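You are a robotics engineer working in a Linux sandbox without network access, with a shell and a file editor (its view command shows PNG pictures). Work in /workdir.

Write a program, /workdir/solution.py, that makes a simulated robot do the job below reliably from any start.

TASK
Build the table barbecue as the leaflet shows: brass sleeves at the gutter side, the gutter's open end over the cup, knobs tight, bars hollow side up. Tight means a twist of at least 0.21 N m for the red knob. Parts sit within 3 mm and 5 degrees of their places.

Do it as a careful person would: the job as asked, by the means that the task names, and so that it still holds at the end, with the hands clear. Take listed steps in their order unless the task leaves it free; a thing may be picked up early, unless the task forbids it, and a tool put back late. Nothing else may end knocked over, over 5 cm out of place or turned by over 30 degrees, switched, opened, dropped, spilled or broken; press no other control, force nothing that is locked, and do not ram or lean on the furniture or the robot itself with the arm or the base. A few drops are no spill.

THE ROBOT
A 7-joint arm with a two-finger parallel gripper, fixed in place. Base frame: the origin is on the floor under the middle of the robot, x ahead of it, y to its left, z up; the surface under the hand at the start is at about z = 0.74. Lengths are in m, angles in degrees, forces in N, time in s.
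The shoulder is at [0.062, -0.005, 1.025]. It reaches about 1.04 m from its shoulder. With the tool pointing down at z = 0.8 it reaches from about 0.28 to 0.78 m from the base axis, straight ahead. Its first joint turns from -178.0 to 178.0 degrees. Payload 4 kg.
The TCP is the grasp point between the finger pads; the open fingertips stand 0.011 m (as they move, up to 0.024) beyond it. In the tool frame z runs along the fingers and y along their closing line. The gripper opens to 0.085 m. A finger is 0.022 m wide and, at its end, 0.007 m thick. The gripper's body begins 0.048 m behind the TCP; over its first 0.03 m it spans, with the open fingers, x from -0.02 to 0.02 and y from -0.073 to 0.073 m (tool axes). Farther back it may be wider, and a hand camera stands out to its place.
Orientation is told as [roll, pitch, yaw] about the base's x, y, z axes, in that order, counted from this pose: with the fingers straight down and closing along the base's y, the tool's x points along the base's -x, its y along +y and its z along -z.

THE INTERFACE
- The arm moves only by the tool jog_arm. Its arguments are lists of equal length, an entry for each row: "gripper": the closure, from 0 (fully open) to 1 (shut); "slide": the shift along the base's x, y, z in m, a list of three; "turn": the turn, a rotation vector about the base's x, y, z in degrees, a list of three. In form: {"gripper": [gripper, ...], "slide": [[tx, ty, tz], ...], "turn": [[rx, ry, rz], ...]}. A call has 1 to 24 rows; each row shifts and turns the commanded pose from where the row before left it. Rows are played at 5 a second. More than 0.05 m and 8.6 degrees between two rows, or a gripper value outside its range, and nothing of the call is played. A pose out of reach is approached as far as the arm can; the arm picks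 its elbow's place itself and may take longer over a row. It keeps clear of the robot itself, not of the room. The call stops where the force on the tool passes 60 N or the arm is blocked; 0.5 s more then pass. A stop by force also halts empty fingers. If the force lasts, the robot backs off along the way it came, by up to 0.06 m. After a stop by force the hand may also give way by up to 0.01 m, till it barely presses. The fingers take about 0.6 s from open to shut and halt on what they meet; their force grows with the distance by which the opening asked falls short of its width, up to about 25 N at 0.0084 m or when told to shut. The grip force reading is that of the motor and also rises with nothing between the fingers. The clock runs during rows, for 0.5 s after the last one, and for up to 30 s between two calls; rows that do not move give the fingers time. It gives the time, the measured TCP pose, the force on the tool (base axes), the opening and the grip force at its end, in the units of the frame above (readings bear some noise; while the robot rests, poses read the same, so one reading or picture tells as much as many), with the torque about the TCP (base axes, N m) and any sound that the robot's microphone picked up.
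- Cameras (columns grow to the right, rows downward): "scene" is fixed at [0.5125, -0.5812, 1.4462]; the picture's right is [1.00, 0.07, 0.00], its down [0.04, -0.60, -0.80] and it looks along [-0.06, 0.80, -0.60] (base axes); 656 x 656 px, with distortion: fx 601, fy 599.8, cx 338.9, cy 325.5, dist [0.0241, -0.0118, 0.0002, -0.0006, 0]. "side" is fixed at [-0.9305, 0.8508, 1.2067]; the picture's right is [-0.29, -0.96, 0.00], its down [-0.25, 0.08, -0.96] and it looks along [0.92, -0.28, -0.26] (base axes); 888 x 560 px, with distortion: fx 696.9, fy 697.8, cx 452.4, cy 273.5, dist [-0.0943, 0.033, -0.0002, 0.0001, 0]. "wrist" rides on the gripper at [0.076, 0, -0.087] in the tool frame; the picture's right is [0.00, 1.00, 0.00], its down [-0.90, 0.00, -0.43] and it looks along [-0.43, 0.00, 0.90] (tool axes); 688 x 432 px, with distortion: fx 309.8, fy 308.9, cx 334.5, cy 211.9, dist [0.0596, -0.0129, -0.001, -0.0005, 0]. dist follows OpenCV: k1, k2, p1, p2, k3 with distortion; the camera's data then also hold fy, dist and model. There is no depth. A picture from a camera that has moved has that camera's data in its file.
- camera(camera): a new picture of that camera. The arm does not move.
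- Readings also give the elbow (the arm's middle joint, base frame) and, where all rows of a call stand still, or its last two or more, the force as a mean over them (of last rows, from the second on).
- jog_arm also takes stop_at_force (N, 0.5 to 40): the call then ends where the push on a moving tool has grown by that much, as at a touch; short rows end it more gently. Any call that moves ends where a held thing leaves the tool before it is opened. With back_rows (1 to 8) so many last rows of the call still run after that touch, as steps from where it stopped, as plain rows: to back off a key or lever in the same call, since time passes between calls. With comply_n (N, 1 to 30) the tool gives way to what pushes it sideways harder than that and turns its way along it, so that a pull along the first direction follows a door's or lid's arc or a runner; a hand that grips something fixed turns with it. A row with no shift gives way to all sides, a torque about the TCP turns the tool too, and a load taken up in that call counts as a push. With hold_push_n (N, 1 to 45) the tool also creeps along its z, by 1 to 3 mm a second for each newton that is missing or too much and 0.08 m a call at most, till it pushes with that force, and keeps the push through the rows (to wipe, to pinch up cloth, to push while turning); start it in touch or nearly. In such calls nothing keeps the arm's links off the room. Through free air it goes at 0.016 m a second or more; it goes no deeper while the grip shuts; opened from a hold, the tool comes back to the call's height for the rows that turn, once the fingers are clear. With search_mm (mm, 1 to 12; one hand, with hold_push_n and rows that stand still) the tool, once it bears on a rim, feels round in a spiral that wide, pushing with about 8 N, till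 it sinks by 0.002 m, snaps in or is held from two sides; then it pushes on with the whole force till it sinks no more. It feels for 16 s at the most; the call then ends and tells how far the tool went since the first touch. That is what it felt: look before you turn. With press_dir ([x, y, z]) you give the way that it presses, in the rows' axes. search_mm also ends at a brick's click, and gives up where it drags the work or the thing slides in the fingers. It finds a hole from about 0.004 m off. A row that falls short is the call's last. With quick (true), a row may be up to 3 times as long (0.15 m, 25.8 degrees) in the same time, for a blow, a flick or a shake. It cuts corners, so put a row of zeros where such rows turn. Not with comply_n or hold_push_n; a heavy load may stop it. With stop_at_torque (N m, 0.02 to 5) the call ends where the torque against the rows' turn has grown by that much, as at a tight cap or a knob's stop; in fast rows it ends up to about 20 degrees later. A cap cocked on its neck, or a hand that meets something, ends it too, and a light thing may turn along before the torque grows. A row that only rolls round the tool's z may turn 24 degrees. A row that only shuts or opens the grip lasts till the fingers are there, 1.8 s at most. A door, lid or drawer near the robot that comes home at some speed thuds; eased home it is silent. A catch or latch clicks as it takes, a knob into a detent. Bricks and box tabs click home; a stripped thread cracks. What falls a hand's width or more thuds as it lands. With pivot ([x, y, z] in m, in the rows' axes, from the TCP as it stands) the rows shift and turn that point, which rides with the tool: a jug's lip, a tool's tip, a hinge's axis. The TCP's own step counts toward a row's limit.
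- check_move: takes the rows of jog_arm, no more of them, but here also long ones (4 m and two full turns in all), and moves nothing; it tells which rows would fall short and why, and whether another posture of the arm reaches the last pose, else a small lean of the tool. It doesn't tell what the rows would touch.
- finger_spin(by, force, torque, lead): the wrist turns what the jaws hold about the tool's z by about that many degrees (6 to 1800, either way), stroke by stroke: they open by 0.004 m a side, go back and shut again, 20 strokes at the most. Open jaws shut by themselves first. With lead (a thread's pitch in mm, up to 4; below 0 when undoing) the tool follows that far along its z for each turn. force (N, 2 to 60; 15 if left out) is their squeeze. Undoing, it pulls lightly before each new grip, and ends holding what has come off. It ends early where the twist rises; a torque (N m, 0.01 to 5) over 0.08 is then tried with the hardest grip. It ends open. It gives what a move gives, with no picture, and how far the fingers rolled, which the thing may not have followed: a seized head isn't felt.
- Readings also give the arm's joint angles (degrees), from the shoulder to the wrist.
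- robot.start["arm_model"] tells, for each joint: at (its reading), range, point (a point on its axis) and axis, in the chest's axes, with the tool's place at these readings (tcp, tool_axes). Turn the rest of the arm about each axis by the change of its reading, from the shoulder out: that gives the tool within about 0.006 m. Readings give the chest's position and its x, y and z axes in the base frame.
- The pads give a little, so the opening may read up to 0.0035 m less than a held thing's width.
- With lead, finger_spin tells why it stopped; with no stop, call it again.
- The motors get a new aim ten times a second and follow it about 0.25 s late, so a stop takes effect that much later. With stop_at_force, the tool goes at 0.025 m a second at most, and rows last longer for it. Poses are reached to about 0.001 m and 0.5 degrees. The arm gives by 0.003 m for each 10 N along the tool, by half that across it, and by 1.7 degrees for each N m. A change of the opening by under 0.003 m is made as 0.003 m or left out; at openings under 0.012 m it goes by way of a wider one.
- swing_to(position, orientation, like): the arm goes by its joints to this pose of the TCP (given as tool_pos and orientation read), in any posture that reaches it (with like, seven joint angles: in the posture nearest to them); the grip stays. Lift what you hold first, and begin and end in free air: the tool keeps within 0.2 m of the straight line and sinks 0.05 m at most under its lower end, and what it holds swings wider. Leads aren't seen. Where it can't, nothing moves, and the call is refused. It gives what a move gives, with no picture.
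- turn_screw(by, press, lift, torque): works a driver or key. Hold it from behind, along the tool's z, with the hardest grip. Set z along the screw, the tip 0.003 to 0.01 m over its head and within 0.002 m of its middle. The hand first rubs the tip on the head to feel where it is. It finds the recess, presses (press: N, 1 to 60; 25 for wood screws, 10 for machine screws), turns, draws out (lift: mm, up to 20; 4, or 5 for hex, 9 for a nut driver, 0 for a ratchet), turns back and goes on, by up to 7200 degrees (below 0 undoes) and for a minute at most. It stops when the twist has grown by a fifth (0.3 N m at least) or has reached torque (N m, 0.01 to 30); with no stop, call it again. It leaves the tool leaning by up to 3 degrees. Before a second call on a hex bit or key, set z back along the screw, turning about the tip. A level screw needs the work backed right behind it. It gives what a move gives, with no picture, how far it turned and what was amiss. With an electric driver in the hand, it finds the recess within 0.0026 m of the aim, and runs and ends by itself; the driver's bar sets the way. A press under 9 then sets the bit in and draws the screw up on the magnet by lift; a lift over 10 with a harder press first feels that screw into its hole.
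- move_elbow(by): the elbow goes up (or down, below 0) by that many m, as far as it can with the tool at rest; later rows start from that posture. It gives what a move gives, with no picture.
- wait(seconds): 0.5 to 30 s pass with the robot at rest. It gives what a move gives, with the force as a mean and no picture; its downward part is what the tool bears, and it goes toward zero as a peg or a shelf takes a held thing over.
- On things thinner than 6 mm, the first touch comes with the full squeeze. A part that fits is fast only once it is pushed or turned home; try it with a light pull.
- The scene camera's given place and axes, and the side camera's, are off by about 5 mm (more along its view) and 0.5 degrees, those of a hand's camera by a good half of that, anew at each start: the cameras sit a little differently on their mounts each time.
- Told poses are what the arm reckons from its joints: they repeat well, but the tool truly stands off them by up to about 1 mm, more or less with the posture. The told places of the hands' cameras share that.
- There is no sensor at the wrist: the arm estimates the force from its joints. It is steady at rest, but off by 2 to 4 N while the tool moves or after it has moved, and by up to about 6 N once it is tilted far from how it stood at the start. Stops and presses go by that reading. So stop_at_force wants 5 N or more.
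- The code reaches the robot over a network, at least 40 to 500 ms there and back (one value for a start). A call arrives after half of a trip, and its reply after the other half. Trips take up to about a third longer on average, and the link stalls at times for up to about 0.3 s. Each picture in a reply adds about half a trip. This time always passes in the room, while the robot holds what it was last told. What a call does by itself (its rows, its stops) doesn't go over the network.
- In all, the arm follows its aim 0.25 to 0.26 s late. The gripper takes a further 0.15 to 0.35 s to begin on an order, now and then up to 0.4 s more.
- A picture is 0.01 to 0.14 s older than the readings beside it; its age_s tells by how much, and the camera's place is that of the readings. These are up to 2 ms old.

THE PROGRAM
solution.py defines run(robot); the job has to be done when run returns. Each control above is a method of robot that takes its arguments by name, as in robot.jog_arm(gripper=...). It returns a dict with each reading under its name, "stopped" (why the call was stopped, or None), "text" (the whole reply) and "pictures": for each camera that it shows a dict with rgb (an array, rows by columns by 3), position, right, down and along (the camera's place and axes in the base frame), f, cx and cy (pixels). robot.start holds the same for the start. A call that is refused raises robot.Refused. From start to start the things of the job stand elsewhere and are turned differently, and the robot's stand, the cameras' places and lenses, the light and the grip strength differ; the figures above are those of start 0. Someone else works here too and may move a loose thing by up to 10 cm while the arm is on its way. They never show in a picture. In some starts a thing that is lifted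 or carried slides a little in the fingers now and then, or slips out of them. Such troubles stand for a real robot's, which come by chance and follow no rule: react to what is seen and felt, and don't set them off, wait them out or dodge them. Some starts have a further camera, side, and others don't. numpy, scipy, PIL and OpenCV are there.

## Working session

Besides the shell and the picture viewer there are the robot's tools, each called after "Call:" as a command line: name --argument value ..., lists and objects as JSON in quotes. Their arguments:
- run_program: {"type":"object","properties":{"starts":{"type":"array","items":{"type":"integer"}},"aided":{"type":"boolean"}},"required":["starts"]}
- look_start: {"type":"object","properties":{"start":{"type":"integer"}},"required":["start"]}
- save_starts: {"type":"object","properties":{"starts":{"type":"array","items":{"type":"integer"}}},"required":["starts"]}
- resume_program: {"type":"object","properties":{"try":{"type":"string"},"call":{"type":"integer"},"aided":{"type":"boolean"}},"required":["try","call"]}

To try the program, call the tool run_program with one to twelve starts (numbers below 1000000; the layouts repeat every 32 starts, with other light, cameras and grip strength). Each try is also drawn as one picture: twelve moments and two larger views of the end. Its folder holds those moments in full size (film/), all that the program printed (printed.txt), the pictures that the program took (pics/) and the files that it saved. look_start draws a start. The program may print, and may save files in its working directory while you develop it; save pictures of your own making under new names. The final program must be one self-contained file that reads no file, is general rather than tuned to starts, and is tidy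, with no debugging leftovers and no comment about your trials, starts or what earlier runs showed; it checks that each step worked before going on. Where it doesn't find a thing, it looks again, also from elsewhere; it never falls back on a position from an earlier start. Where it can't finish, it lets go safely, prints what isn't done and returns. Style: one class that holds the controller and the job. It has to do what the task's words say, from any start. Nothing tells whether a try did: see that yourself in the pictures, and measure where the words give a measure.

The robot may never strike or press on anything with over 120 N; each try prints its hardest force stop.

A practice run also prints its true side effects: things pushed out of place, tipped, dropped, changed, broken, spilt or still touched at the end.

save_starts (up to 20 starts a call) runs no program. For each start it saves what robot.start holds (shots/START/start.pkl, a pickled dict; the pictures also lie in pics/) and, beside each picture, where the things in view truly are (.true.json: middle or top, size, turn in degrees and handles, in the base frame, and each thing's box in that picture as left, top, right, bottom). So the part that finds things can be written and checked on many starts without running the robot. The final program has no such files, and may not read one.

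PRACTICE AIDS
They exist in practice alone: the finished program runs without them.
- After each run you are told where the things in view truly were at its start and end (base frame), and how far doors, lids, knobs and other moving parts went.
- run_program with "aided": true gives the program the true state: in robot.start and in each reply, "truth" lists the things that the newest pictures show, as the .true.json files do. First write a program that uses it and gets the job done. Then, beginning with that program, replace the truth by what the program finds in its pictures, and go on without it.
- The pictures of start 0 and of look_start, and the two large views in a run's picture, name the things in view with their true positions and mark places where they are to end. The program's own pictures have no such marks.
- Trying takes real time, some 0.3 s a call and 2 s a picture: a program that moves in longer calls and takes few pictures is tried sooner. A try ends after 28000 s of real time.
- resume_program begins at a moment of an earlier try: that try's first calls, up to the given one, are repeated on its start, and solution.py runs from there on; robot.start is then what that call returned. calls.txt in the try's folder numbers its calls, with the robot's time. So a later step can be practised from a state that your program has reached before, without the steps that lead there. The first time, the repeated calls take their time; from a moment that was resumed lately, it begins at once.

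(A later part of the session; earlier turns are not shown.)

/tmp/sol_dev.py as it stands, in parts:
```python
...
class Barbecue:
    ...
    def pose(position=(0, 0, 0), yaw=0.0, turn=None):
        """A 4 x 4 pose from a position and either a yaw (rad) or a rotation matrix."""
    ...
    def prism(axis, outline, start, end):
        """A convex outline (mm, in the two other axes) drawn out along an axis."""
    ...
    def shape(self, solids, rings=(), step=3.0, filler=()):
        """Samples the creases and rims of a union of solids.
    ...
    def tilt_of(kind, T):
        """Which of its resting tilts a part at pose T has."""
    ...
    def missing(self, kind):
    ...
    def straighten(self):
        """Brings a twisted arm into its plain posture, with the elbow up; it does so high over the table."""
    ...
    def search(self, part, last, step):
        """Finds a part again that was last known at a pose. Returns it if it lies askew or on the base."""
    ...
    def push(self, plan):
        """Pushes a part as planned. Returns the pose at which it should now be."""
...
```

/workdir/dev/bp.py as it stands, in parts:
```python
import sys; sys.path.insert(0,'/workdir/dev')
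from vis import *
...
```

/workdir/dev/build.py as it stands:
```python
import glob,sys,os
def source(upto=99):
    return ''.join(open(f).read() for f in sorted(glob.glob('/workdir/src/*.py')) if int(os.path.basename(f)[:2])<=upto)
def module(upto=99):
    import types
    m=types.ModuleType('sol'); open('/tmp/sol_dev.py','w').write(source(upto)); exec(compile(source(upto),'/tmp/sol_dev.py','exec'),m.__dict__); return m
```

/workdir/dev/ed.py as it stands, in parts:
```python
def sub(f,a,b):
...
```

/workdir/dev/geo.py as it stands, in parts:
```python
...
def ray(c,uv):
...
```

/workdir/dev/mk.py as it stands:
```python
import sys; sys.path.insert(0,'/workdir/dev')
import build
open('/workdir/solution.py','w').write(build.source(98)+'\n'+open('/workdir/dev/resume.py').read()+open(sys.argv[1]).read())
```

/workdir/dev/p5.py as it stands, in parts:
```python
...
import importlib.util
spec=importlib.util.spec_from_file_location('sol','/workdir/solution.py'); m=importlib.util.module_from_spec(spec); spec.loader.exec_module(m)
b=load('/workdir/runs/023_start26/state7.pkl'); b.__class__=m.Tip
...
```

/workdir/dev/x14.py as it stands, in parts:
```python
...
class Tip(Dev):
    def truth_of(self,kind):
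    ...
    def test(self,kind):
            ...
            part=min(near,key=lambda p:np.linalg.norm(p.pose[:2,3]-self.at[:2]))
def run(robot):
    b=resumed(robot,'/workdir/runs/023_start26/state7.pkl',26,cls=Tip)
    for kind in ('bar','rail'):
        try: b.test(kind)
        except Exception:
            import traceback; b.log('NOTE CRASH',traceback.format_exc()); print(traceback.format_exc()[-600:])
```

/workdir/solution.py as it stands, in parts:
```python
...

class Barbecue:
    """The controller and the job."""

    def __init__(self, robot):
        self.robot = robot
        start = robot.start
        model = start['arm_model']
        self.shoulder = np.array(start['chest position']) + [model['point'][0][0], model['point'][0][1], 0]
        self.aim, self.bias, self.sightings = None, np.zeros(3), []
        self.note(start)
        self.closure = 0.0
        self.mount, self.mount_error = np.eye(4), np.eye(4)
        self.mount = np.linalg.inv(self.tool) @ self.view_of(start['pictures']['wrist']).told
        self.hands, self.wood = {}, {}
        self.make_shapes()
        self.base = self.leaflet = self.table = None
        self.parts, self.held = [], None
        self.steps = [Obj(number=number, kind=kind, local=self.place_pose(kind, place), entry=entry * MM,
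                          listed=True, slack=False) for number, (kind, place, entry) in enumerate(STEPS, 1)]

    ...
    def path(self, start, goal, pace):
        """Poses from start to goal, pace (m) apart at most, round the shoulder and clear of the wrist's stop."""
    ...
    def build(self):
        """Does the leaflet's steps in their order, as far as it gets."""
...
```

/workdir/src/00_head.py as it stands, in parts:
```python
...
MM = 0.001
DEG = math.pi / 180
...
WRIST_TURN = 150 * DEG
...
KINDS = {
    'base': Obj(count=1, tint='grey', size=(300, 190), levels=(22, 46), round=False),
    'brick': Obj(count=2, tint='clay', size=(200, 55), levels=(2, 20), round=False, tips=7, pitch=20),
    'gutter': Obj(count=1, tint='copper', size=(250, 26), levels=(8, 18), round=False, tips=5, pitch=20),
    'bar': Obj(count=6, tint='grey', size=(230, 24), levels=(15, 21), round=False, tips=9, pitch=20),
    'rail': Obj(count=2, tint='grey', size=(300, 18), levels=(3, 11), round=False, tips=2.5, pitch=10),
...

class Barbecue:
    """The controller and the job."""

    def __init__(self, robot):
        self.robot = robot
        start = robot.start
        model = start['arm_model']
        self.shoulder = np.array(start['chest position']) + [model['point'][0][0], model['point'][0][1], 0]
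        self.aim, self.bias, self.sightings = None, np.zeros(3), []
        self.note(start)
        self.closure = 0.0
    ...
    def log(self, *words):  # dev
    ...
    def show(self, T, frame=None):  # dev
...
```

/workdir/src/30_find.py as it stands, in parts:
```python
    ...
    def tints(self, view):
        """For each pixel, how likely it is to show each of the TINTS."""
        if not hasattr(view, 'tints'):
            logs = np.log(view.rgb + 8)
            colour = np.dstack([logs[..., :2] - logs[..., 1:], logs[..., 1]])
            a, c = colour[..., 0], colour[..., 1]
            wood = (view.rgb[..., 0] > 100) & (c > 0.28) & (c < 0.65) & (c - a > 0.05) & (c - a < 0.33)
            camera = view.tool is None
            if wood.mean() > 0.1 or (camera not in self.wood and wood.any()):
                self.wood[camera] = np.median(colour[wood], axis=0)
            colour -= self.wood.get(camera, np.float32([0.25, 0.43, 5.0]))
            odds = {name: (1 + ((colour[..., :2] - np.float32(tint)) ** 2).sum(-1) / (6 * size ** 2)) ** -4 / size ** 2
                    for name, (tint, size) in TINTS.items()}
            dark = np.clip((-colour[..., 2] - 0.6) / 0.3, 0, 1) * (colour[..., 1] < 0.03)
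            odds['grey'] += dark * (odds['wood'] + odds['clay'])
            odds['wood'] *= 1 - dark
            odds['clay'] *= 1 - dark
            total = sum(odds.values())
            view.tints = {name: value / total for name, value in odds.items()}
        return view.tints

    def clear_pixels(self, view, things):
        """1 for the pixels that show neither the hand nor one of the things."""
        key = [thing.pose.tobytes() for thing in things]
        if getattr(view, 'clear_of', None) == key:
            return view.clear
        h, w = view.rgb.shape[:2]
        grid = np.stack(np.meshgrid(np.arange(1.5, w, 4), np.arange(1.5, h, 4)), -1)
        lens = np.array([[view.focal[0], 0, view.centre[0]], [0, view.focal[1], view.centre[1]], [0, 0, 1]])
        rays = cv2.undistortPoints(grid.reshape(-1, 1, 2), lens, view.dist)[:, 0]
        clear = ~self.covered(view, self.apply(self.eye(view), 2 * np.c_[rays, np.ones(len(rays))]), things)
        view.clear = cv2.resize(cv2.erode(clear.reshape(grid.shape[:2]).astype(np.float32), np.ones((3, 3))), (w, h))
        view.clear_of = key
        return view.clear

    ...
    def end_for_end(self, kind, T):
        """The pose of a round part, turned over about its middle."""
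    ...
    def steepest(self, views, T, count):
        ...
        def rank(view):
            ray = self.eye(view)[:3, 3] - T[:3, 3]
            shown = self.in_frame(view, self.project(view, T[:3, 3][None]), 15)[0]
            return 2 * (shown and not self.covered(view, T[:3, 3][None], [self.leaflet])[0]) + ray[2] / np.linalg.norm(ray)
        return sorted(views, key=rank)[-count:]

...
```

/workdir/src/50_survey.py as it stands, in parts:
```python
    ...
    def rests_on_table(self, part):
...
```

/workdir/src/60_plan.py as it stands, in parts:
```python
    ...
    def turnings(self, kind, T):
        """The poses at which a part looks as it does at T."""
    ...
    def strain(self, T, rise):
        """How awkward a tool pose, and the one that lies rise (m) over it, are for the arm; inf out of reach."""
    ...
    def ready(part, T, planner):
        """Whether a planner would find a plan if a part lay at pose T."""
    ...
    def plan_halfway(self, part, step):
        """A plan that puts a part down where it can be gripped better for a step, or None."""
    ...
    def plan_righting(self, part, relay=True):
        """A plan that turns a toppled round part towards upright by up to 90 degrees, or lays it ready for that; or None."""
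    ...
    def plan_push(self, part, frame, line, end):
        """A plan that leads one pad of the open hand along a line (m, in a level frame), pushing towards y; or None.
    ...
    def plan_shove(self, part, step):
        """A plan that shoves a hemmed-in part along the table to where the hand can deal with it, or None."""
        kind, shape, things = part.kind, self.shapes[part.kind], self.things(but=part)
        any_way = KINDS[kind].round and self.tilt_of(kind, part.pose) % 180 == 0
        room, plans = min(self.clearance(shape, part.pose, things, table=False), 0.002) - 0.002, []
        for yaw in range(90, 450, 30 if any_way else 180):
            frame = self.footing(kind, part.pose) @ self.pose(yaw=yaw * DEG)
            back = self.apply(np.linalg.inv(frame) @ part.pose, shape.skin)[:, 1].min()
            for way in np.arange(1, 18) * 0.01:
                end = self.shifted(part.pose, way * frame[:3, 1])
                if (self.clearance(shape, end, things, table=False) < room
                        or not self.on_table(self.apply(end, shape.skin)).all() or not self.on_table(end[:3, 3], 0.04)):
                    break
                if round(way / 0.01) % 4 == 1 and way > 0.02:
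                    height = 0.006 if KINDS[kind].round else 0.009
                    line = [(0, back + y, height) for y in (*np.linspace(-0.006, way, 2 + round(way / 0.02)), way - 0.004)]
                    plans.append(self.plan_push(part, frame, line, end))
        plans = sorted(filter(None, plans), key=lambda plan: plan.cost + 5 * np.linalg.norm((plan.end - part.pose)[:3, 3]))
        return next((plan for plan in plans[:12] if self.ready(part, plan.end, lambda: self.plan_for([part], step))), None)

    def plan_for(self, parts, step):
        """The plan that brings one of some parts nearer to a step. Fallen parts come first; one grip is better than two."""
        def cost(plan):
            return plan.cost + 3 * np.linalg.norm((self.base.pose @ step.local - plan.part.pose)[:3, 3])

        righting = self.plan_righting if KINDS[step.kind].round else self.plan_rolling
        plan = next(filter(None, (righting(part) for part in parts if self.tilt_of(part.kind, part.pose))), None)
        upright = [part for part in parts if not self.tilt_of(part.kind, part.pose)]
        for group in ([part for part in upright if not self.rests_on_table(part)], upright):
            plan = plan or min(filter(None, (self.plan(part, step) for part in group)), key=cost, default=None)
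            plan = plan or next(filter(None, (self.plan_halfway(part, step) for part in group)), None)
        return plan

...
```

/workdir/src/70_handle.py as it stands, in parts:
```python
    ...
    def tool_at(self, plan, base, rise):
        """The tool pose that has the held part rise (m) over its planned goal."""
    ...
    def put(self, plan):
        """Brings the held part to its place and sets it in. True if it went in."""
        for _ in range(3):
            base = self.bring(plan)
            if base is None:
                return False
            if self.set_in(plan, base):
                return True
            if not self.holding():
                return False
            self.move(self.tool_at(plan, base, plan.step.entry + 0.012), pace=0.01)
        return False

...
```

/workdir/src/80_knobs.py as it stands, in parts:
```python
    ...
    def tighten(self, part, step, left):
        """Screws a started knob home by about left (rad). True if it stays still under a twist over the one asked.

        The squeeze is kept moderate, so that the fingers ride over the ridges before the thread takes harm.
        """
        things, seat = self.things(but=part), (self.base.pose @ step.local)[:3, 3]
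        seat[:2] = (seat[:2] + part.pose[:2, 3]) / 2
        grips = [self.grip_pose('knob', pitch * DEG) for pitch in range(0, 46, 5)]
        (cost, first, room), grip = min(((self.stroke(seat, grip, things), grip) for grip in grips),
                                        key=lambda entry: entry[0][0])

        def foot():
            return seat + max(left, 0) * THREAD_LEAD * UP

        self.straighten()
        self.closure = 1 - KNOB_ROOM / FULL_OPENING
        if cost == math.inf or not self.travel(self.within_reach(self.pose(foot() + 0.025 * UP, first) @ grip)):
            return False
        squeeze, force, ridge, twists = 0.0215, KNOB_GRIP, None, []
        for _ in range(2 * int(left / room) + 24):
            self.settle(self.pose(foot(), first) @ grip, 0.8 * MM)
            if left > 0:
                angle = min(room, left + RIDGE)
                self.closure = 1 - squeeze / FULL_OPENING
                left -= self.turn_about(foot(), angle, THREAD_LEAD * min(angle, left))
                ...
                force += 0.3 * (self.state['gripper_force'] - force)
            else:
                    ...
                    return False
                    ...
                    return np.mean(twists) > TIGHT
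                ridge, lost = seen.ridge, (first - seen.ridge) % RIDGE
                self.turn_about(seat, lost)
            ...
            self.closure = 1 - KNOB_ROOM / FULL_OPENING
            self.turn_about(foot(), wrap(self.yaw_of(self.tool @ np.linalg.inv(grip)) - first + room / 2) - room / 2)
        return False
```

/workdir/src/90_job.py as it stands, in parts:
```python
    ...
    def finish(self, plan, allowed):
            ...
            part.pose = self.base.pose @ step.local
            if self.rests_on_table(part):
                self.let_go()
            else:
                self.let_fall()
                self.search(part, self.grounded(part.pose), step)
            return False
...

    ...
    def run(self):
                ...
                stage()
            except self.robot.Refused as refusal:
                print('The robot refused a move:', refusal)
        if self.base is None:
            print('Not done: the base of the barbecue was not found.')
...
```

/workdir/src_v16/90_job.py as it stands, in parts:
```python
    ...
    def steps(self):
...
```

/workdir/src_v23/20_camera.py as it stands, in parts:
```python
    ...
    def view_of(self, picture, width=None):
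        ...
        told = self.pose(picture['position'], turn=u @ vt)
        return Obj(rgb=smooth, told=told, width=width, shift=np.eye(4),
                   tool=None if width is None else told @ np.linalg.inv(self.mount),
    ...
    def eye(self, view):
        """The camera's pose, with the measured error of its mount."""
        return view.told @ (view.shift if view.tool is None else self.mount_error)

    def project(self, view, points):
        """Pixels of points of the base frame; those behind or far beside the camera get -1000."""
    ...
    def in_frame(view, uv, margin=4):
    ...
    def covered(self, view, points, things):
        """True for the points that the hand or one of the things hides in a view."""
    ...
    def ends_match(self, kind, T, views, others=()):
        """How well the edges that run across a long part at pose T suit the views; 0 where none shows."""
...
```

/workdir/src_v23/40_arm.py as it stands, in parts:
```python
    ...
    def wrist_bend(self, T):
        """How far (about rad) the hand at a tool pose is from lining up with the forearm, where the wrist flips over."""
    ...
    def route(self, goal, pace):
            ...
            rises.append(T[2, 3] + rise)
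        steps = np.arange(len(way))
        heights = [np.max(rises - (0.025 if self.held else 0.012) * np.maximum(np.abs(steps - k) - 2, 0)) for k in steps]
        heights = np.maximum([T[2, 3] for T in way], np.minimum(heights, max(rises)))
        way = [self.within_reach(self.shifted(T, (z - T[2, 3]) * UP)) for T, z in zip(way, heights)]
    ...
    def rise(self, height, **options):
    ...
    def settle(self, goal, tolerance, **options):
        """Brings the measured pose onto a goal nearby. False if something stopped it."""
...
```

```bash
cd /workdir && grep -v "^ *[0-9.]*     [a-z]* *[a-z]* [0-9]" runs/029_start26/log.txt | grep -v "fallen\|recheck" | cut -c1-200; cat runs/029_start26/printed.txt | tail
```

```text
 372.4 STEP roll bar tilt 0 pitch 0 0.000 [-210.3 -172.3 0.0 | 0.00 -0.00 91.64] [275.0 -125.0 11.9 | -55.00 0.00 -150.00]
 389.6   down -0.002 [-0.2 -0.5 0.0 | 0.10 -0.00 -0.03] [0.1, 1.0, -0.5]
 390.8   shut 24.000 32.700 [-0.2, 0.0, -0.3]
 391.7   lifted None 24.000 [-0.9, 0.8, -3.8] [0.07, -0.14, -0.04]
 402.4   held 0.731 770 [-0.1 0.3 0.4 | 0.06 0.27 -0.01] px 1.183 0.000
 403.7   held 0.728 768 [1.1 0.3 0.4 | 0.03 0.28 -0.01] px 1.950 1.387
 407.1   over [-0.6 -5.0 3.0 | 0.10 0.18 -0.13] [-2.2, 0.2, -3.8]
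 408.3   set -2.711 [-0.6 1.9 -2.0 | -0.00 0.27 -0.19] [-2.6, 0.4, -2.5] None
 408.3 NOTE j [-40.  96. -82.  83.  52.  38. 145.] 24.000
 432.9 NOTE straightened [-43.  85. -87.  85.  46.  45. 141.] [ 12.  13.  -4.  88.   1.  80. 119.] None
 443.5 NOTE askew ['0.44/2588', '0.41/2592', '0.36/2724']
 443.5 rescan {}
 443.5 NOTE truth bar [[288, -144, 12, 90, 75.0]]
 443.5 NOTE seen 0 [(90, '[281.7 -134.9 12.0 | 90.00 0.00 29.78]')]
 443.5 STEP roll bar tilt 90 pitch 0 0.000 [281.7 -134.9 12.0 | 90.00 0.00 29.78] [283.8 -140.3 6.7 | 35.00 0.00 -150.00]
 470.4   down -0.468 [0.1 0.1 0.5 | -0.20 0.30 -0.05] [-0.3, 1.6, -0.3]
 471.6   shut 11.500 29.400 [0.6, 1.3, 2.1]
 472.6   lifted None 11.500 [-0.1, 0.5, -3.2] [-0.04, 0.08, -0.28]
 481.2   held 0.725 300 [-1.5 0.3 2.2 | 0.19 -0.01 0.16] px 6.851 -3.279
 482.6   held 0.703 300 [-0.8 0.0 -0.0 | -0.04 -0.01 0.13] px 1.911 -4.043
 486.3   over [-0.3 3.4 4.5 | -0.31 0.17 0.25] [-2.3, 0.9, -3.0]
 487.5   set -2.173 [-0.2 -1.4 -1.6 | -0.41 0.11 0.16] [-2.1, 0.6, -4.1] None
 487.5 NOTE j [-17.  66. -17.  84. 117. -46.  47.] 11.500
 516.2 NOTE straightened [-17.  53. -15.  87. 120. -53.  37.] [ 9. 13. -8. 88.  2. 80. 35.] None
 526.8 NOTE askew ['0.79/2732', '0.79/2732', '0.78/2734']
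 526.8 rescan {}
 526.8 NOTE truth bar [[283, -138, 11, 0, -105.0]]
 526.8 NOTE seen 0 [(0, '[281.6 -138.3 0.0 | -0.00 -0.00 -149.70]')]
 526.8 STEP roll rail tilt 0 pitch 0 0.000 [414.8 -143.9 0.0 | 0.00 0.00 87.90] [400.0 -250.0 25.6 | -66.00 0.00 180.00]
 556.8   down -0.428 [-0.6 0.0 0.4 | -0.10 0.30 -0.33] [-0.8, 0.3, 0.5]
 558.0   shut 18.000 32.200 [-0.8, 1.0, 0.7]
 558.9   lifted None 18.000 [0.3, 0.3, -3.7] [0.13, 0.06, -0.18]
 564.5   held 0.783 205 [0.0 0.3 0.3 | -0.08 0.51 -0.15] px 1.106 24.710
 568.0   held 0.813 205 [0.0 0.2 0.4 | -0.05 0.51 -0.14] px 0.864 28.713
 571.4   over [-0.5 -4.6 2.8 | 0.00 -0.06 -0.19] [-2.5, 0.5, -2.4]
 572.5   set -1.979 [-0.5 1.8 -0.8 | 0.00 -0.06 -0.19] [-2.1, 0.4, -2.7] None
 572.5 NOTE j [-29.  64.  -5. 106.  77. -59.  80.] 18.000
 598.6 NOTE straightened [-32.  48.  -4. 110.  86. -59.  66.] [-6. 13. -7. 88.  2. 80. 65.] None
 609.0 NOTE askew ['0.35/1536', '0.31/1493', '0.35/1536']
 609.0 rescan {}
 609.0 NOTE truth rail [[402, -235, 9, 90, 135.0]]
 609.0 NOTE seen 0 [(90, '[401.7 -242.8 9.0 | 90.00 -0.00 179.61]')]
 609.0 STEP roll rail tilt 90 pitch 0 0.000 [401.7 -242.8 9.0 | 90.00 -0.00 179.61] [400.0 -262.0 8.0 | 35.00 0.00 180.00]
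 641.4   down 0.238 [-0.5 -0.7 -0.2 | -0.10 0.30 0.06] [0.1, 1.2, -1.2]
 642.9   shut 16.100 33.300 [0.1, 1.5, -1.1]
 643.9   lifted None 16.100 [0.4, 0.1, -3.2] [0.12, 0.07, -0.12]
 646.7   held 0.890 153 [0.1 0.4 -0.3 | -0.10 0.11 -0.34] px 1.263 11.008
 650.2   held 0.916 153 [0.1 0.4 -0.3 | -0.08 0.11 -0.35] px 1.204 12.700
 653.5   over [-0.6 4.2 4.8 | 0.20 -0.08 -0.46] [-2.3, 1.9, -3.1]
 654.7   set -2.225 [0.1 -1.1 -2.0 | 0.10 -0.24 -0.35] [-0.5, 1.5, -0.8] None
 654.7 NOTE j [-56.  78. -57. 105.  27.   1. 149.] 16.100
 676.6 NOTE straightened [-62.  67. -66. 107.  25.  10. 143.] [ -6.  12.  -7.  88.   2.  80. 118.] None
 687.0 NOTE askew ['0.81/1529', '0.81/1529', '0.81/1529']
 687.0 rescan {}
 687.0 NOTE truth rail [[402, -261, 8, 0, 134.0]]
 687.0 NOTE seen 0 [(0, '[401.3 -261.8 0.0 | -0.00 0.00 179.34]')]
```

```bash
cd /workdir && python - <<'E'
s=open('dev/x14.py').read()
s=s.replace("state7.pkl","state2.pkl").replace("for kind in ('bar','rail'):\n        try: b.test(kind)","for kind in ('gutter','bar','black sleeve','knob','rail'):\n        try: b.test(kind) if kind=='gutter' else b.shove(kind)")
s=s.replace("def run(robot):","""    def shove(self,kind):
        step=[s for s in self.steps if s.kind==kind][-1]
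        for part in [p for p in self.parts if p.kind==kind][::-1]:
            plan=self.plan_shove(part,step)
            if plan: break
        else:
            self.log('NO PLAN',kind); return
        self.straighten(); self.log('NOTE push',kind,plan.cost,self.show(part.pose),self.show(plan.end))
        self.at=plan.end[:3,3]; self.search(part,self.push(plan),step); self.truth_of(kind)
        self.log('NOTE seen',self.missing(kind),[(self.tilt_of(kind,p.pose),self.show(p.pose)) for p in self.parts if p.kind==kind and np.linalg.norm(p.pose[:2,3]-self.at[:2])<0.05])
def run(robot):""")
open('dev/x14.py','w').write(s)
E
python dev/mk.py dev/x14.py; grep " 188.7 s" runs/023_start26/calls.txt
```

```text
126 188.7 s jog_arm
```

Call:
resume_program --try "023_start26" --call 126 --aided true

```text
start 26: the program ran to its end; ended at 688 s after 313 calls; force stops 0; side effects: none; picture: runs/030_start26/film.png
truly, at the start (base frame, m): firebrick middle [0.606, 0.2, 0.751], turned 44.0 degrees; firebrick middle [0.683, 0.148, 0.751], turned 46.0 degrees; fat cup middle [0.749, 0.355, 0.757], turned 81.0 degrees; fat gutter middle [0.428, 0.379, 0.75], turned -42.0 degrees; notched rail middle [0.758, 0.099, 0.748], turned 43.0 degrees; short brass sleeve middle [0.276, 0.413, 0.751], turned -123.0 degrees; short brass sleeve middle [0.362, 0.359, 0.751], turned -31.0 degrees; notched rail middle [0.891, 0.098, 0.748], turned 35.0 degrees; long black sleeve middle [0.539, 0.222, 0.756], turned -25.0 degrees; long black sleeve middle [0.515, 0.189, 0.756], turned -44.0 degrees; grill bar middle [0.295, 0.522, 0.751], turned -43.0 degrees; grill bar middle [0.279, 0.579, 0.751], turned -47.0 degrees; grill bar middle [0.287, 0.67, 0.751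], turned -46.0 degrees; grill bar middle [0.197, 0.647, 0.751], turned -43.0 degrees; grill bar middle [0.144, 0.672, 0.751], turned -44.0 degrees; grill bar middle [0.126, 0.753, 0.751], turned -44.0 degrees
truly, at the end (base frame, m): firebrick middle [0.593, 0.522, 0.775], turned -45.0 degrees; firebrick middle [0.537, 0.466, 0.775], turned -45.0 degrees; fat cup middle [0.575, 0.318, 0.766], turned 65.0 degrees; fat gutter middle [0.746, 0.172, 0.75], turned 45.0 degrees; notched rail middle [0.758, 0.099, 0.748], turned 43.0 degrees; short brass sleeve middle [0.276, 0.413, 0.751], turned -123.0 degrees; short brass sleeve middle [0.362, 0.359, 0.751], turned -31.0 degrees; notched rail middle [0.929, 0.126, 0.748], turned 35.0 degrees; long black sleeve middle [0.554, 0.176, 0.756], turned -7.0 degrees; long black sleeve middle [0.515, 0.189, 0.756], turned -44.0 degrees; grill bar middle [0.295, 0.522, 0.751], turned -43.0 degrees; grill bar middle [0.279, 0.579, 0.751], turned -47.0 degrees; grill bar middle [0.287, 0.67, 0.751], turned -46.0 degrees; grill bar middle [0.197, 0.647, 0.751], turned -43.0 degrees; grill bar middle [0.178, 0.707, 0.751], turned -44.0 degrees; grill bar middle [0.126, 0.753, 0.751], turned -44.0 degrees
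```

```bash
cd /workdir && grep -v "^ *[0-9.]*     [a-z]* *[a-z]* [0-9]" runs/030_start26/log.txt | grep -v "fallen" | cut -c1-200; cat runs/030_start26/printed.txt | tail
```

```text
 190.1 STEP roll gutter tilt 0 pitch 0 0.000 [-16.6 -176.7 -0.0 | -0.00 -0.00 3.04] [350.0 -100.0 13.3 | -55.00 0.00 90.00]
 206.1   recheck 0.770 480 [1.4 -2.0 0.0 | 0.00 -0.00 0.19] 13.798
 208.3   recheck 0.714 430 [-0.1 -0.3 0.0 | -0.00 -0.00 -0.31] 0.000
 213.2   down -1.296 [-0.3 0.4 1.3 | 0.10 0.30 -0.25] [-0.2, 2.0, 0.6]
 214.4   shut 25.900 32.500 [-0.2, 2.1, 0.3]
 215.3   lifted None 25.900 [0.4, 0.3, -1.9] [0.05, 0.08, -0.08]
 223.2   held 0.718 373 [-0.1 0.4 0.7 | 0.25 -0.12 -0.23] px 1.278 0.000
 226.7   held 0.602 356 [0.0 0.2 3.0 | 0.31 3.29 0.11] px 5.395 0.000
 230.0   over [-0.0 -4.2 3.9 | 0.35 0.01 0.09] [3.5, 0.3, 2.0]
 231.2   set -0.161 [-0.2 0.6 0.4 | 0.23 0.29 0.49] [2.5, 2.6, 4.6] None
 231.2 NOTE j [ 60.  76.  49.  73.  14.  35. -11.] 25.900
 254.2 NOTE straightened [63. 64. 50. 76. 16. 41. -4.] [15. 13. -4. 88.  1. 80. -5.] None
 265.6 NOTE askew ['0.82/1611', '0.82/1611', '0.82/1611']
 265.6    gutter way [np.float64(53.0), np.float64(15.9)]
 265.6 rescan {}
 265.6 NOTE truth gutter [[359, -102, 10, 0, 48.0]]
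 265.6 NOTE seen 0 [(0, '[357.8 -101.7 0.0 | -0.00 0.00 92.95]')]
 265.6 STEP roll gutter tilt 0 pitch 0 0.000 [357.8 -101.7 0.0 | -0.00 0.00 92.95] [350.0 -100.0 13.3 | -55.00 0.00 90.00]
 281.1   recheck 0.726 484 [0.2 0.6 0.0 | 0.00 0.00 -0.06] 10.796
 283.2   recheck 0.821 436 [0.1 -0.3 0.0 | 0.00 0.00 -0.02] 0.000
 285.6   down -0.622 [-0.2 0.5 0.6 | 0.10 -0.10 -0.01] [0.8, 0.2, -1.4]
 286.8   shut 25.900 33.000 [0.0, 0.1, 0.1]
 287.8   lifted None 25.900 [-0.4, 2.0, -2.5] [-0.19, -0.17, -0.17]
 290.7   held 0.720 383 [-0.1 0.4 -0.0 | 0.21 -0.38 -0.01] px 1.079 0.000
 292.8   held 0.749 383 [-0.1 0.2 0.6 | 0.33 -0.53 -0.01] px 0.928 0.000
 296.2   over [0.4 -5.2 3.2 | 0.10 0.14 0.15] [3.0, 2.0, 0.3]
 297.3   set -3.176 [0.5 2.4 -2.2 | 0.00 0.08 0.07] [2.0, 1.1, 1.5] None
 297.3 NOTE j [ 50.  71.  25.  67.  43.  49. -27.] 25.900
 324.7 NOTE askew ['0.77/1609', '0.77/1609', '0.72/1606']
 324.7    gutter way [np.float64(45.5), np.float64(16.3)]
 324.7 rescan {}
 324.7 NOTE truth gutter [[356, -100, 10, 0, 45.0]]
 324.7 NOTE seen 0 [(0, '[355.6 -100.3 -0.0 | -0.00 0.00 90.01]')]
 324.7 STEP roll gutter tilt 0 pitch 0 0.000 [355.6 -100.3 -0.0 | -0.00 0.00 90.01] [350.0 -100.0 13.3 | -55.00 0.00 90.00]
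 342.5   recheck 0.763 480 [0.0 0.9 0.0 | 0.00 -0.00 -0.10] 6.607
 344.5   recheck 0.840 436 [0.1 -0.6 -0.0 | 0.00 0.00 0.00] 0.000
 349.3   down 0.489 [-0.0 1.1 -0.5 | -0.30 0.20 -0.26] [1.2, 0.7, -0.8]
 350.4   shut 25.900 32.800 [1.4, 0.4, -1.0]
 351.4   lifted None 25.900 [0.1, 1.5, -1.8] [-0.14, 0.04, -0.18]
 354.2   held 0.727 376 [-0.1 0.4 0.3 | 0.30 -0.01 -0.12] px 0.888 0.000
 355.5   held 0.746 376 [-0.1 0.3 0.6 | 0.35 -0.11 -0.14] px 1.041 0.000
 358.7   over [0.0 -5.6 3.7 | -0.30 -0.48 -0.03] [3.4, 1.8, 0.1]
 360.1   set -2.825 [-0.1 2.1 -1.7 | -0.30 -0.48 -0.03] [3.1, 1.2, 0.5] None
 360.1 NOTE j [ 56.  74.  38.  69.  28.  43. -19.] 25.900
 387.3 NOTE askew ['0.63/1693', '0.83/1607', '0.63/1606']
 387.3    gutter way [np.float64(50.2), np.float64(20.0)]
 387.3 rescan {}
 387.3 NOTE truth gutter [[355, -100, 10, 0, 45.0]]
 387.3 NOTE seen 0 [(0, '[354.3 -100.4 0.0 | -0.00 0.00 90.39]')]
 387.3 STEP roll gutter tilt 0 pitch 0 0.000 [354.3 -100.4 0.0 | -0.00 0.00 90.39] [350.0 -100.0 13.3 | -55.00 0.00 90.00]
 404.6   recheck 0.741 480 [-0.1 0.8 0.0 | 0.00 0.00 -0.04] 8.095
 406.3   recheck 0.811 430 [0.0 -0.4 0.0 | 0.00 0.00 -0.05] 0.000
 411.1   down -0.533 [-0.3 -0.5 0.5 | -0.20 -0.40 0.03] [0.7, 0.4, -1.0]
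 412.2   shut 25.900 32.600 [0.6, -0.2, -1.0]
 413.2   lifted None 25.900 [-0.1, 0.4, -1.6] [0.07, 0.12, -0.24]
 416.0   held 0.700 380 [-0.1 0.4 0.1 | 0.29 -0.54 0.05] px 1.107 0.000
 419.5   held 0.742 384 [-0.1 0.2 0.6 | 0.39 -0.64 0.05] px 1.087 0.000
 422.8   over [-0.3 -3.9 3.8 | 0.00 -0.20 0.02] [3.4, 2.5, 1.4]
 424.0   set -2.198 [-0.1 1.9 -1.1 | 0.00 -0.20 0.02] [2.7, 1.3, 1.0] None
 424.0 NOTE j [59. 77. 49. 69. 12. 41. -9.] 25.900
 445.0 NOTE straightened [62. 66. 50. 70. 14. 48. -2.] [15. 13. -4. 88.  1. 80. -3.] None
 456.5 NOTE askew ['0.79/1605', '0.79/1607', '0.79/1605']
 456.5    gutter way [np.float64(48.6), np.float64(17.5)]
 456.5 rescan {}
 456.5 NOTE truth gutter [[354, -100, 10, 0, 45.0]]
 456.5 NOTE seen 0 [(0, '[353.7 -99.8 0.0 | -0.00 0.00 90.51]')]
 456.5 STEP roll gutter tilt 0 pitch 0 0.000 [353.7 -99.8 0.0 | -0.00 0.00 90.51] [350.0 -100.0 13.3 | -55.00 0.00 90.00]
 473.3   recheck 0.766 480 [-0.0 0.7 0.0 | 0.00 -0.00 0.00] 10.290
 475.4   recheck 0.811 436 [0.0 -0.3 0.0 | 0.00 0.00 -0.09] 0.000
 480.6   down -0.719 [0.5 0.3 0.7 | -0.30 0.00 -0.15] [0.4, 0.6, -0.5]
 481.7   shut 25.900 33.200 [-0.3, 0.3, -0.3]
 482.7   lifted None 25.900 [0.5, 0.5, -1.3] [-0.08, -0.05, -0.24]
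 485.5   held 0.705 381 [-0.1 0.4 0.1 | 0.33 -0.29 -0.07] px 0.915 0.000
 489.0   held 0.733 381 [-0.1 0.2 0.6 | 0.41 -0.39 -0.08] px 0.945 0.000
 492.5   over [-0.6 -5.1 2.8 | 0.20 0.05 0.21] [2.7, 0.8, 1.6]
 493.7   set -2.590 [-0.5 1.7 -2.3 | 0.20 0.11 0.29] [2.6, 0.3, 2.5] None
 493.7 NOTE j [ 50.  71.  26.  67.  42.  48. -26.] 25.900
 521.2 NOTE askew ['0.81/1606', '0.81/1606', '0.64/1701']
 521.2    gutter way [np.float64(53.4), np.float64(16.8)]
 521.2 rescan {}
 521.2 NOTE truth gutter [[356, -100, 10, 0, 45.0]]
 521.2 NOTE seen 0 [(0, '[355.6 -100.5 0.0 | -0.00 0.00 89.98]')]
 521.2 NOTE push bar 0.524 [-424.2 -172.3 -0.0 | -0.00 -0.00 91.96] [-425.9 -122.3 -0.0 | -0.00 -0.00 91.96]
 539.3   recheck 0.781 842 [-0.4 -0.3 -0.0 | 0.00 -0.00 -0.95] 0.000
 550.2 NOTE pushed None [-0.8 0.6 -0.7 | -0.00 0.07 -0.15] [-1.2, 1.3, -0.4]
 561.7 NOTE askew ['0.83/2444', '0.83/2444', '0.83/2444']
 561.7 rescan {}
 561.7 NOTE truth bar [[-368, -152, 11, 0, -43.0], [-424, -123, 11, 0, -44.0], [-493, -128, 11, 0, -44.0]]
 561.7 NOTE seen 0 [(0, '[-424.3 -124.1 -0.0 | -0.00 -0.00 91.26]')]
 561.7 NOTE push black sleeve 0.503 [174.7 -211.5 0.0 | 0.00 -0.00 -0.00] [218.0 -236.5 0.0 | 0.00 -0.00 -0.00]
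 591.1   recheck 0.944 127 [-1.1 0.0 -0.0 | -0.00 0.00 0.00] 0.000
 602.0 NOTE pushed None [0.6 -0.0 -0.5 | 0.10 0.34 -0.25] [2.3, 0.3, 0.5]
 613.5 NOTE askew ['0.98/300', '0.36/294', '0.98/299']
 613.5 rescan {}
 613.5 NOTE truth black sleeve [[217, -233, 16, 0, -7.0], [180, -252, 16, 0, -44.0]]
 613.5 NOTE seen 0 [(0, '[180.2 -251.9 0.0 | -0.00 0.00 -0.00]'), (0, '[216.5 -233.7 -0.0 | -0.00 -0.00 -0.00]')]
 613.5 NOTE push knob 0.511 [127.3 -258.8 0.0 | 0.00 0.00 0.00] [84.0 -233.8 0.0 | 0.00 0.00 0.00]
 624.0   recheck 0.733 138 [-0.3 0.1 -0.0 | 0.00 -0.00 0.00] 0.000
 634.7 NOTE pushed None [-0.2 -0.9 -1.0 | 0.00 0.02 -0.20] [-1.7, 1.7, -2.1]
 645.8 NOTE askew ['0.71/327', '0.73/319', '0.74/322']
 645.8 rescan {}
 645.8 NOTE truth knob []
 645.8 NOTE seen 0 [(0, '[84.4 -237.2 0.0 | 0.00 0.00 -0.09]')]
 645.8 NOTE push rail 0.531 [509.6 -50.7 0.0 | -0.00 -0.00 80.08] [518.3 -1.4 0.0 | -0.00 -0.00 80.08]
 655.9   recheck 0.855 487 [-0.2 0.2 -0.0 | -0.00 0.00 0.12] 0.000
 666.9 NOTE pushed None [-0.0 -0.2 -1.1 | 0.20 0.37 0.08] [-0.2, 0.9, -0.5]
 678.9 NOTE askew ['0.80/1487', '0.80/1487', '0.80/1487']
 678.9 rescan {}
 678.9 NOTE truth rail [[518, -4, 8, 0, 35.0]]
 678.9 NOTE seen 0 [(0, '[517.6 -4.0 -0.0 | -0.00 0.00 80.08]')]
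```

```bash
cd /workdir && cp -r src src_v30 && cat > dev/final.py <<'E'
import sys,re,ast; sys.path.insert(0,'/workdir/dev')
import build
def final():
    L=[l for l in build.source(98).split('\n') if not l.rstrip().endswith('# dev')]
    s='\n'.join(l.rstrip() for l in L)
    head,body=s.split('class Barbecue')
    body=re.sub(r'\n{3,}','\n\n',body)
    return head+'class Barbecue'+body.rstrip()+'\n\n\ndef run(robot):\n    Barbecue(robot).run()\n'
s=final(); t=ast.parse(s)
for f in ast.walk(t):
    if isinstance(f,ast.FunctionDef):
        if len(re.findall(r'\b%s\b'%f.name,s))<2 and f.name!='__init__': print('unused def',f.name)
        st={n.id for n in ast.walk(f) if isinstance(n,ast.Name) and isinstance(n.ctx,ast.Store)}|{a.arg for a in f.args.args}
        ld={n.id for n in ast.walk(f) if isinstance(n,ast.Name) and isinstance(n.ctx,ast.Load)}
        if st-ld-{'_'}: print('unused in',f.name,st-ld)
for n in t.body:
    if isinstance(n,ast.Assign):
        for x in ast.walk(n.targets[0]):
            if isinstance(x,ast.Name) and len(re.findall(r'\b%s\b'%x.id,s))<2: print('unused const',x.id)
st={n.attr for n in ast.walk(t) if isinstance(n,ast.Attribute) and isinstance(n.ctx,ast.Store)}|{k.arg for n in ast.walk(t) if isinstance(n,ast.Call) and getattr(n.func,'id','')=='Obj' for k in n.keywords}
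ld={n.attr for n in ast.walk(t) if isinstance(n,ast.Attribute) and isinstance(n.ctx,ast.Load)}
print('unused attrs',st-ld)
long=[(i+1,l) for i,l in enumerate(s.split('\n')) if len(l)>120]
print(len(s.split('\n')),'lines',len(long),'long')
if '-l' in sys.argv:
    for i,l in long: print(l)
open('/workdir/solution.py' if '-w' in sys.argv else '/tmp/final.py','w').write(s)
E
python dev/final.py -l
```

```text
unused attrs {'clear_of'}
1764 lines 28 long
            solids = [self.prism(0, np.array(outline) * (s, 1), -half, half) for half, outline in links for s in (-1, 1)]
        return (uv[..., 0] > margin) & (uv[..., 0] < w - 1 - margin) & (uv[..., 1] > margin) & (uv[..., 1] < h - 1 - margin)
            scores = [self.ends_match(kind, T @ self.pose([x, 0, 0]), views, others) - 2 * abs(x) / slide for x in shifts]
        ways = [self.fit_lying('gutter', T @ self.pose(yaw=yaw), views, others, 0.002, (3, 2, 1.5)).pose for yaw in (0, math.pi)]
            return 2 * (shown and not self.covered(view, T[:3, 3][None], [self.leaflet])[0]) + ray[2] / np.linalg.norm(ray)
        """How far (about rad) the hand at a tool pose is from lining up with the forearm, where the wrist flips over."""
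        heights = [np.max(rises - (0.025 if self.held else 0.012) * np.maximum(np.abs(steps - k) - 2, 0)) for k in steps]
        """Checks the parts on the table within bounds (table's frame), and looks for lost ones. True if none is missing."""
        rough = sorted((self.fit(shape, T, views, free, things, (9, 5)) for T in starts), key=lambda fit: -fit.hits.sum())
        height = max(KINDS[kind].tips * MM, (width / 2 + 0.0115) * abs(math.sin(cant)) + 1.5 * MM) + 0.011 * math.sin(pitch)
                + 0.2 * (turn / WRIST_TURN) ** 2 + max(0, turn - 120 * DEG) + 0.6 * max(0, 1 - self.wrist_bend(T) / 0.35))
                    best = Obj(cost=cost + taking + placing, part=part, step=step, grip=grip, width=width, cant=cant, roll=roll,
        """A plan that turns a toppled round part towards upright by up to 90 degrees, or lays it ready for that; or None."""
        sources = self.turnings(kind, lying) if tilt == 180 else [lying] + [self.end_for_end(kind, lying)] * ('sleeve' in kind)
                plans.append(Obj(cost=cost + 0.9 * (new == tilt), part=part, grip=grip, width=width, cant=0, roll=0.0, tilt=new,
                if cost < 0.8 and (plan.tilt != tilt or self.ready(part, goal, lambda: self.plan_righting(part, False))):
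            cost = max(self.strain(T, 0.03) for T in tools) + (cant + abs(pitch)) / 50 + 200 * max(lowest - line[0][2], 0)
                    line = [(0, back + y, height) for y in (*np.linspace(-0.006, way, 2 + round(way / 0.02)), way - 0.004)]
        plans = sorted(filter(None, plans), key=lambda plan: plan.cost + 5 * np.linalg.norm((plan.end - part.pose)[:3, 3]))
        return next((plan for plan in plans[:12] if self.ready(part, plan.end, lambda: self.plan_for([part], step))), None)
        """The plan that brings one of some parts nearer to a step. Fallen parts come first; one grip is better than two."""
                or next(filter(None, (self.plan_shove(part, step) for part in loose if self.rests_on_table(part))), None))
        stop = self.rise(0.02, pace=0.01) if self.rests_on_table(part) else self.rise(0.04, pace=0.012, stop_at_force=14)
        """Goes straight down till the tool is past (m) under a goal's height, or bears. Returns how far over it it is."""
        sunk = [0.0001, 0.0005, 0.004, 0.005, 0.005, 0] if KINDS[kind].round else [0.002, 0.0004, 0.002, 0.005, 0.04, 0.004]
        fit = self.fit(self.shapes['base'], known, views, [0.001, 0.001, 0.0005, 0.0005, 0.0005, 0.001], others, (6, 4, 3, 2))
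            if base is None or not self.settle(self.tool_at(plan, base, step.entry + rise), tolerance, stop_at_force=15):
        """Turns the fingers over some of a knob's ridges, then over one in steps. Returns the twist and the grip force."""
```

```bash
cd /workdir && python - <<'E'
import sys; sys.path.insert(0,'dev')
from ed import sub
sub('15_models.py',"""            solids = [self.prism(0, np.array(outline) * (s, 1), -half, half) for half, outline in links for s in (-1, 1)]
""","""            solids = [self.prism(0, np.array(outline) * (s, 1), -half, half)
                      for half, outline in links for s in (-1, 1)]
""")
sub('20_camera.py',"""        h, w = view.rgb.shape[:2]
        return (uv[..., 0] > margin) & (uv[..., 0] < w - 1 - margin) & (uv[..., 1] > margin) & (uv[..., 1] < h - 1 - margin)
""","""        size = np.array(view.rgb.shape[1::-1])
        return ((uv > margin) & (uv < size - 1 - margin)).all(-1)
""")
sub('20_camera.py',"""            scores = [self.ends_match(kind, T @ self.pose([x, 0, 0]), views, others) - 2 * abs(x) / slide for x in shifts]
""","""            scores = [self.ends_match(kind, T @ self.pose([x, 0, 0]), views, others) - 2 * abs(x) / slide
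                      for x in shifts]
""")
sub('20_camera.py',"width=width, shift=np.eye(4),","width=width, tints=None, clear=None, clear_of=None,")
sub('20_camera.py',"return view.told @ (view.shift if view.tool is None else self.mount_error)","return view.told if view.tool is None else view.told @ self.mount_error")
sub('20_camera.py','''"""The camera's pose, with the measured error of its mount."""''','''"""The camera's pose; the wrist camera's has the measured error of its mount."""''')
sub('30_find.py',"if not hasattr(view, 'tints'):","if view.tints is None:")
sub('30_find.py',"if getattr(view, 'clear_of', None) == key:","if view.clear_of == key:")
sub('30_find.py',"""others, 0.002, (3, 2, 1.5)).pose for yaw in (0, math.pi)]""","""others, 0.002, (3, 2, 1.5)).pose
                for yaw in (0, math.pi)]""")
sub('30_find.py',"""            ray = self.eye(view)[:3, 3] - T[:3, 3]
            shown = self.in_frame(view, self.project(view, T[:3, 3][None]), 15)[0]
            return 2 * (shown and not self.covered(view, T[:3, 3][None], [self.leaflet])[0]) + ray[2] / np.linalg.norm(ray)
""","""            spot, ray = T[None, :3, 3], self.eye(view)[:3, 3] - T[:3, 3]
            shown = self.in_frame(view, self.project(view, spot), 15) & ~self.covered(view, spot, [self.leaflet])
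            return 2 * shown[0] + ray[2] / np.linalg.norm(ray)
""")
sub('40_arm.py','''"""How far (about rad) the hand at a tool pose is from lining up with the forearm, where the wrist flips over."""''','''"""How far (about rad) the hand at a tool pose is from lining up with the forearm, where the wrist flips."""''')
sub('40_arm.py',"""        steps = np.arange(len(way))
        heights = [np.max(rises - (0.025 if self.held else 0.012) * np.maximum(np.abs(steps - k) - 2, 0)) for k in steps]
""","""        steps, slope = np.arange(len(way)), 0.025 if self.held else 0.012
        heights = [np.max(rises - slope * np.maximum(np.abs(steps - k) - 2, 0)) for k in steps]
""")
sub('50_survey.py','''"""Checks the parts on the table within bounds (table's frame), and looks for lost ones. True if none is missing."""''','''"""Checks the parts within bounds (table's frame), and looks for lost ones. True if none is missing."""''')
sub('50_survey.py',"""        rough = sorted((self.fit(shape, T, views, free, things, (9, 5)) for T in starts), key=lambda fit: -fit.hits.sum())
""","""        rough = [self.fit(shape, T, views, free, things, (9, 5)) for T in starts]
        rough.sort(key=lambda fit: -fit.hits.sum())
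""")
sub('60_plan.py',"""        height = max(KINDS[kind].tips * MM, (width / 2 + 0.0115) * abs(math.sin(cant)) + 1.5 * MM) + 0.011 * math.sin(pitch)
""","""        height = max(KINDS[kind].tips * MM, (width / 2 + 0.0115) * abs(math.sin(cant)) + 1.5 * MM)
        height += 0.011 * math.sin(pitch)
""")
sub('60_plan.py',"""                + 0.2 * (turn / WRIST_TURN) ** 2 + max(0, turn - 120 * DEG) + 0.6 * max(0, 1 - self.wrist_bend(T) / 0.35))
""","""                + 0.2 * (turn / WRIST_TURN) ** 2 + max(0, turn - 120 * DEG)
                + 0.6 * max(0, 1 - self.wrist_bend(T) / 0.35))
""")
sub('60_plan.py',"""                    best = Obj(cost=cost + taking + placing, part=part, step=step, grip=grip, width=width, cant=cant, roll=roll,
                               pitch=pitch,  # dev
                               way_round=np.linalg.inv(part.pose) @ source, goal=np.linalg.inv(self.base.pose) @ goal)
""","""                    best = Obj(cost=cost + taking + placing, part=part, step=step, grip=grip, width=width,
                               pitch=pitch,  # dev
                               cant=cant, roll=roll, way_round=np.linalg.inv(part.pose) @ source,
                               goal=np.linalg.inv(self.base.pose) @ goal)
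""")
sub('60_plan.py','''"""A plan that turns a toppled round part towards upright by up to 90 degrees, or lays it ready for that; or None."""''','''"""A plan that turns a toppled round part up by 90 degrees at most, or lays it ready for that; or None."""''')
sub('60_plan.py',"""        sources = self.turnings(kind, lying) if tilt == 180 else [lying] + [self.end_for_end(kind, lying)] * ('sleeve' in kind)
""","""        sources = self.turnings(kind, lying) if tilt == 180 else [lying]
        if 'sleeve' in kind:
            sources.append(self.end_for_end(kind, lying))
""")
sub('60_plan.py',"""                plans.append(Obj(cost=cost + 0.9 * (new == tilt), part=part, grip=grip, width=width, cant=0, roll=0.0, tilt=new,
                                 pitch=lean,  # dev
                                 way_round=np.linalg.inv(lying) @ source))
""","""                plans.append(Obj(cost=cost + 0.9 * (new == tilt), part=part, grip=grip, width=width, cant=0, roll=0.0,
                                 pitch=lean,  # dev
                                 tilt=new, way_round=np.linalg.inv(lying) @ source))
""")
sub('60_plan.py',"""                if cost < 0.8 and (plan.tilt != tilt or self.ready(part, goal, lambda: self.plan_righting(part, False))):
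""","""                if cost < 0.8 and (plan.tilt != tilt
                                   or self.ready(part, goal, lambda: self.plan_righting(part, relay=False))):
""")
sub('60_plan.py',"""            cost = max(self.strain(T, 0.03) for T in tools) + (cant + abs(pitch)) / 50 + 200 * max(lowest - line[0][2], 0)
""","""            cost = max(self.strain(T, 0.03) for T in tools) + (cant + abs(pitch)) / 50
            cost += 200 * max(lowest - line[0][2], 0)
""")
sub('60_plan.py',"""                    height = 0.006 if KINDS[kind].round else 0.009
                    line = [(0, back + y, height) for y in (*np.linspace(-0.006, way, 2 + round(way / 0.02)), way - 0.004)]
                    plans.append(self.plan_push(part, frame, line, end))
        plans = sorted(filter(None, plans), key=lambda plan: plan.cost + 5 * np.linalg.norm((plan.end - part.pose)[:3, 3]))
        return next((plan for plan in plans[:12] if self.ready(part, plan.end, lambda: self.plan_for([part], step))), None)
""","""                    marks = *np.linspace(-0.006, way, 2 + round(way / 0.02)), way - 0.004
                    line = [(0, back + y, 0.006 if KINDS[kind].round else 0.009) for y in marks]
                    plans += filter(None, [self.plan_push(part, frame, line, end)])
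        plans.sort(key=lambda plan: plan.cost + 5 * np.linalg.norm((plan.end - part.pose)[:3, 3]))
        return first(plan for plan in plans[:12] if self.ready(part, plan.end, lambda: self.plan_for([part], step)))
""")
sub('60_plan.py','''"""The plan that brings one of some parts nearer to a step. Fallen parts come first; one grip is better than two."""''','''"""The plan that brings one of some parts nearer to a step. Fallen parts come first; one grip beats two."""''')
sub('60_plan.py',"plan = next(filter(None, (righting(part) for part in parts if self.tilt_of(part.kind, part.pose))), None)","plan = first(righting(part) for part in parts if self.tilt_of(part.kind, part.pose))")
sub('60_plan.py',"plan = plan or next(filter(None, (self.plan_halfway(part, step) for part in group)), None)","plan = plan or first(self.plan_halfway(part, step) for part in group)")
sub('60_plan.py',"or next(filter(None, (self.plan_shove(part, step) for part in loose if self.rests_on_table(part))), None))","or first(self.plan_shove(part, step) for part in loose if self.rests_on_table(part)))")
sub('00_head.py',"""

class Barbecue:""","""

def first(plans):
    return next(filter(None, plans), None)


class Barbecue:""")
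s=open('src/80_knobs.py').read()
import re
s=s.replace("(cost, first, room)","(cost, start, room)").replace("UP, first)","UP, start)").replace("foot(), first)","foot(), start)").replace("(first - seen.ridge)","(start - seen.ridge)").replace("- first + room","- start + room")
open('src/80_knobs.py','w').write(s); print([l for l in s.split('\n') if 'first' in l])
sub('70_handle.py',"""        stop = self.rise(0.02, pace=0.01) if self.rests_on_table(part) else self.rise(0.04, pace=0.012, stop_at_force=14)
""","""        if self.rests_on_table(part):
            stop = self.rise(0.02, pace=0.01)
        else:
            stop = self.rise(0.04, pace=0.012, stop_at_force=14)
""")
sub('70_handle.py','''"""Goes straight down till the tool is past (m) under a goal's height, or bears. Returns how far over it it is."""''','''"""Goes straight down till the tool is past (m) under a goal, or bears. Returns its height over the goal."""''')
sub('70_handle.py',"""        sunk = [0.0001, 0.0005, 0.004, 0.005, 0.005, 0] if KINDS[kind].round else [0.002, 0.0004, 0.002, 0.005, 0.04, 0.004]
""","""        sunk = MM * np.array([0.1, 0.5, 4, 5, 5, 0] if KINDS[kind].round else [2, 0.4, 2, 5, 40, 4])
""".replace("MM * np","0.001 * np"))
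sub('70_handle.py',"""        fit = self.fit(self.shapes['base'], known, views, [0.001, 0.001, 0.0005, 0.0005, 0.0005, 0.001], others, (6, 4, 3, 2))
""","""        free = [0.001, 0.001, 0.0005, 0.0005, 0.0005, 0.001]
        fit = self.fit(self.shapes['base'], known, views, free, others, (6, 4, 3, 2))
""")
sub('70_handle.py',"""            if base is None or not self.settle(self.tool_at(plan, base, step.entry + rise), tolerance, stop_at_force=15):
""","""            if base is None:
                self.log('NOTE bring no base')  # dev
                return None
            if not self.settle(self.tool_at(plan, base, step.entry + rise), tolerance, stop_at_force=15):
""")
sub('80_knobs.py','''"""Turns the fingers over some of a knob's ridges, then over one in steps. Returns the twist and the grip force."""''','''"""Turns the fingers over some of a knob's ridges, then on in steps. Returns the twist and the grip force."""''')
sub('90_job.py',"""            except self.robot.Refused as refusal:
                print('The robot refused a move:', refusal)
""","""            except (self.robot.Refused, ValueError) as error:
                print('The work was broken off:', error)
""")
E
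python dev/final.py -l; grep -n "view.shift\|\.shift\b" src/*.py dev/vis.py
```

```text
['        """Turns the hand clockwise about the upright through a point, sinking by sink (m); the grip moves first.', '        """Gives the held knob its first stroke. Returns how far (rad) it has yet to go."""', "        self.log('  first stroke', length / DEG, self.show(self.tool @ self.held.grip, self.base.pose @ plan.step.local), self.state['force'], self.state['stopped'])  # dev"]
unused attrs set()
1785 lines 0 long
```

```bash
cd /workdir && python dev/mk.py dev/x9.py && cd dev && python p3.py 0 9 && python p4.py
```

```text
0.9221128220045235
0 br15 br20 cu15 gu20 br10 br10 bl15 bl15 ra10r5 ra10 kn20 kn15 kn10 kn10 ba20 ba20 ba20 ba20 ba20 ba25
9 br20 br20 cu10 gu20 br10 br20 bl10 bl20 ra10 ra10H kn10 kn10 kn10 kn10 ba10 ba5 ba10 ba20 ba20 ba20
[-222.6 85.1 10.4 | -175.96 90.00 0.00] 90 0.8394926496391427
0.2s (np.float64(2.049381697091842), False, 40, 90, (np.float64(0.032), False))
[-137.3 -215.3 10.4 | 142.67 90.00 0.00]
0.1s (0.3710828353883124, False, 55, 0, (0.021, False))
[-150.0 -225.0 0.0 | 0.00 0.00 142.33]
0.1s (np.float64(0.395036804160306), False, 25, None, (0.021, True))
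<sys>:0: UserWarning: Gimbal lock detected. Setting third angle to zero since it is not possible to uniquely determine all angles.
```

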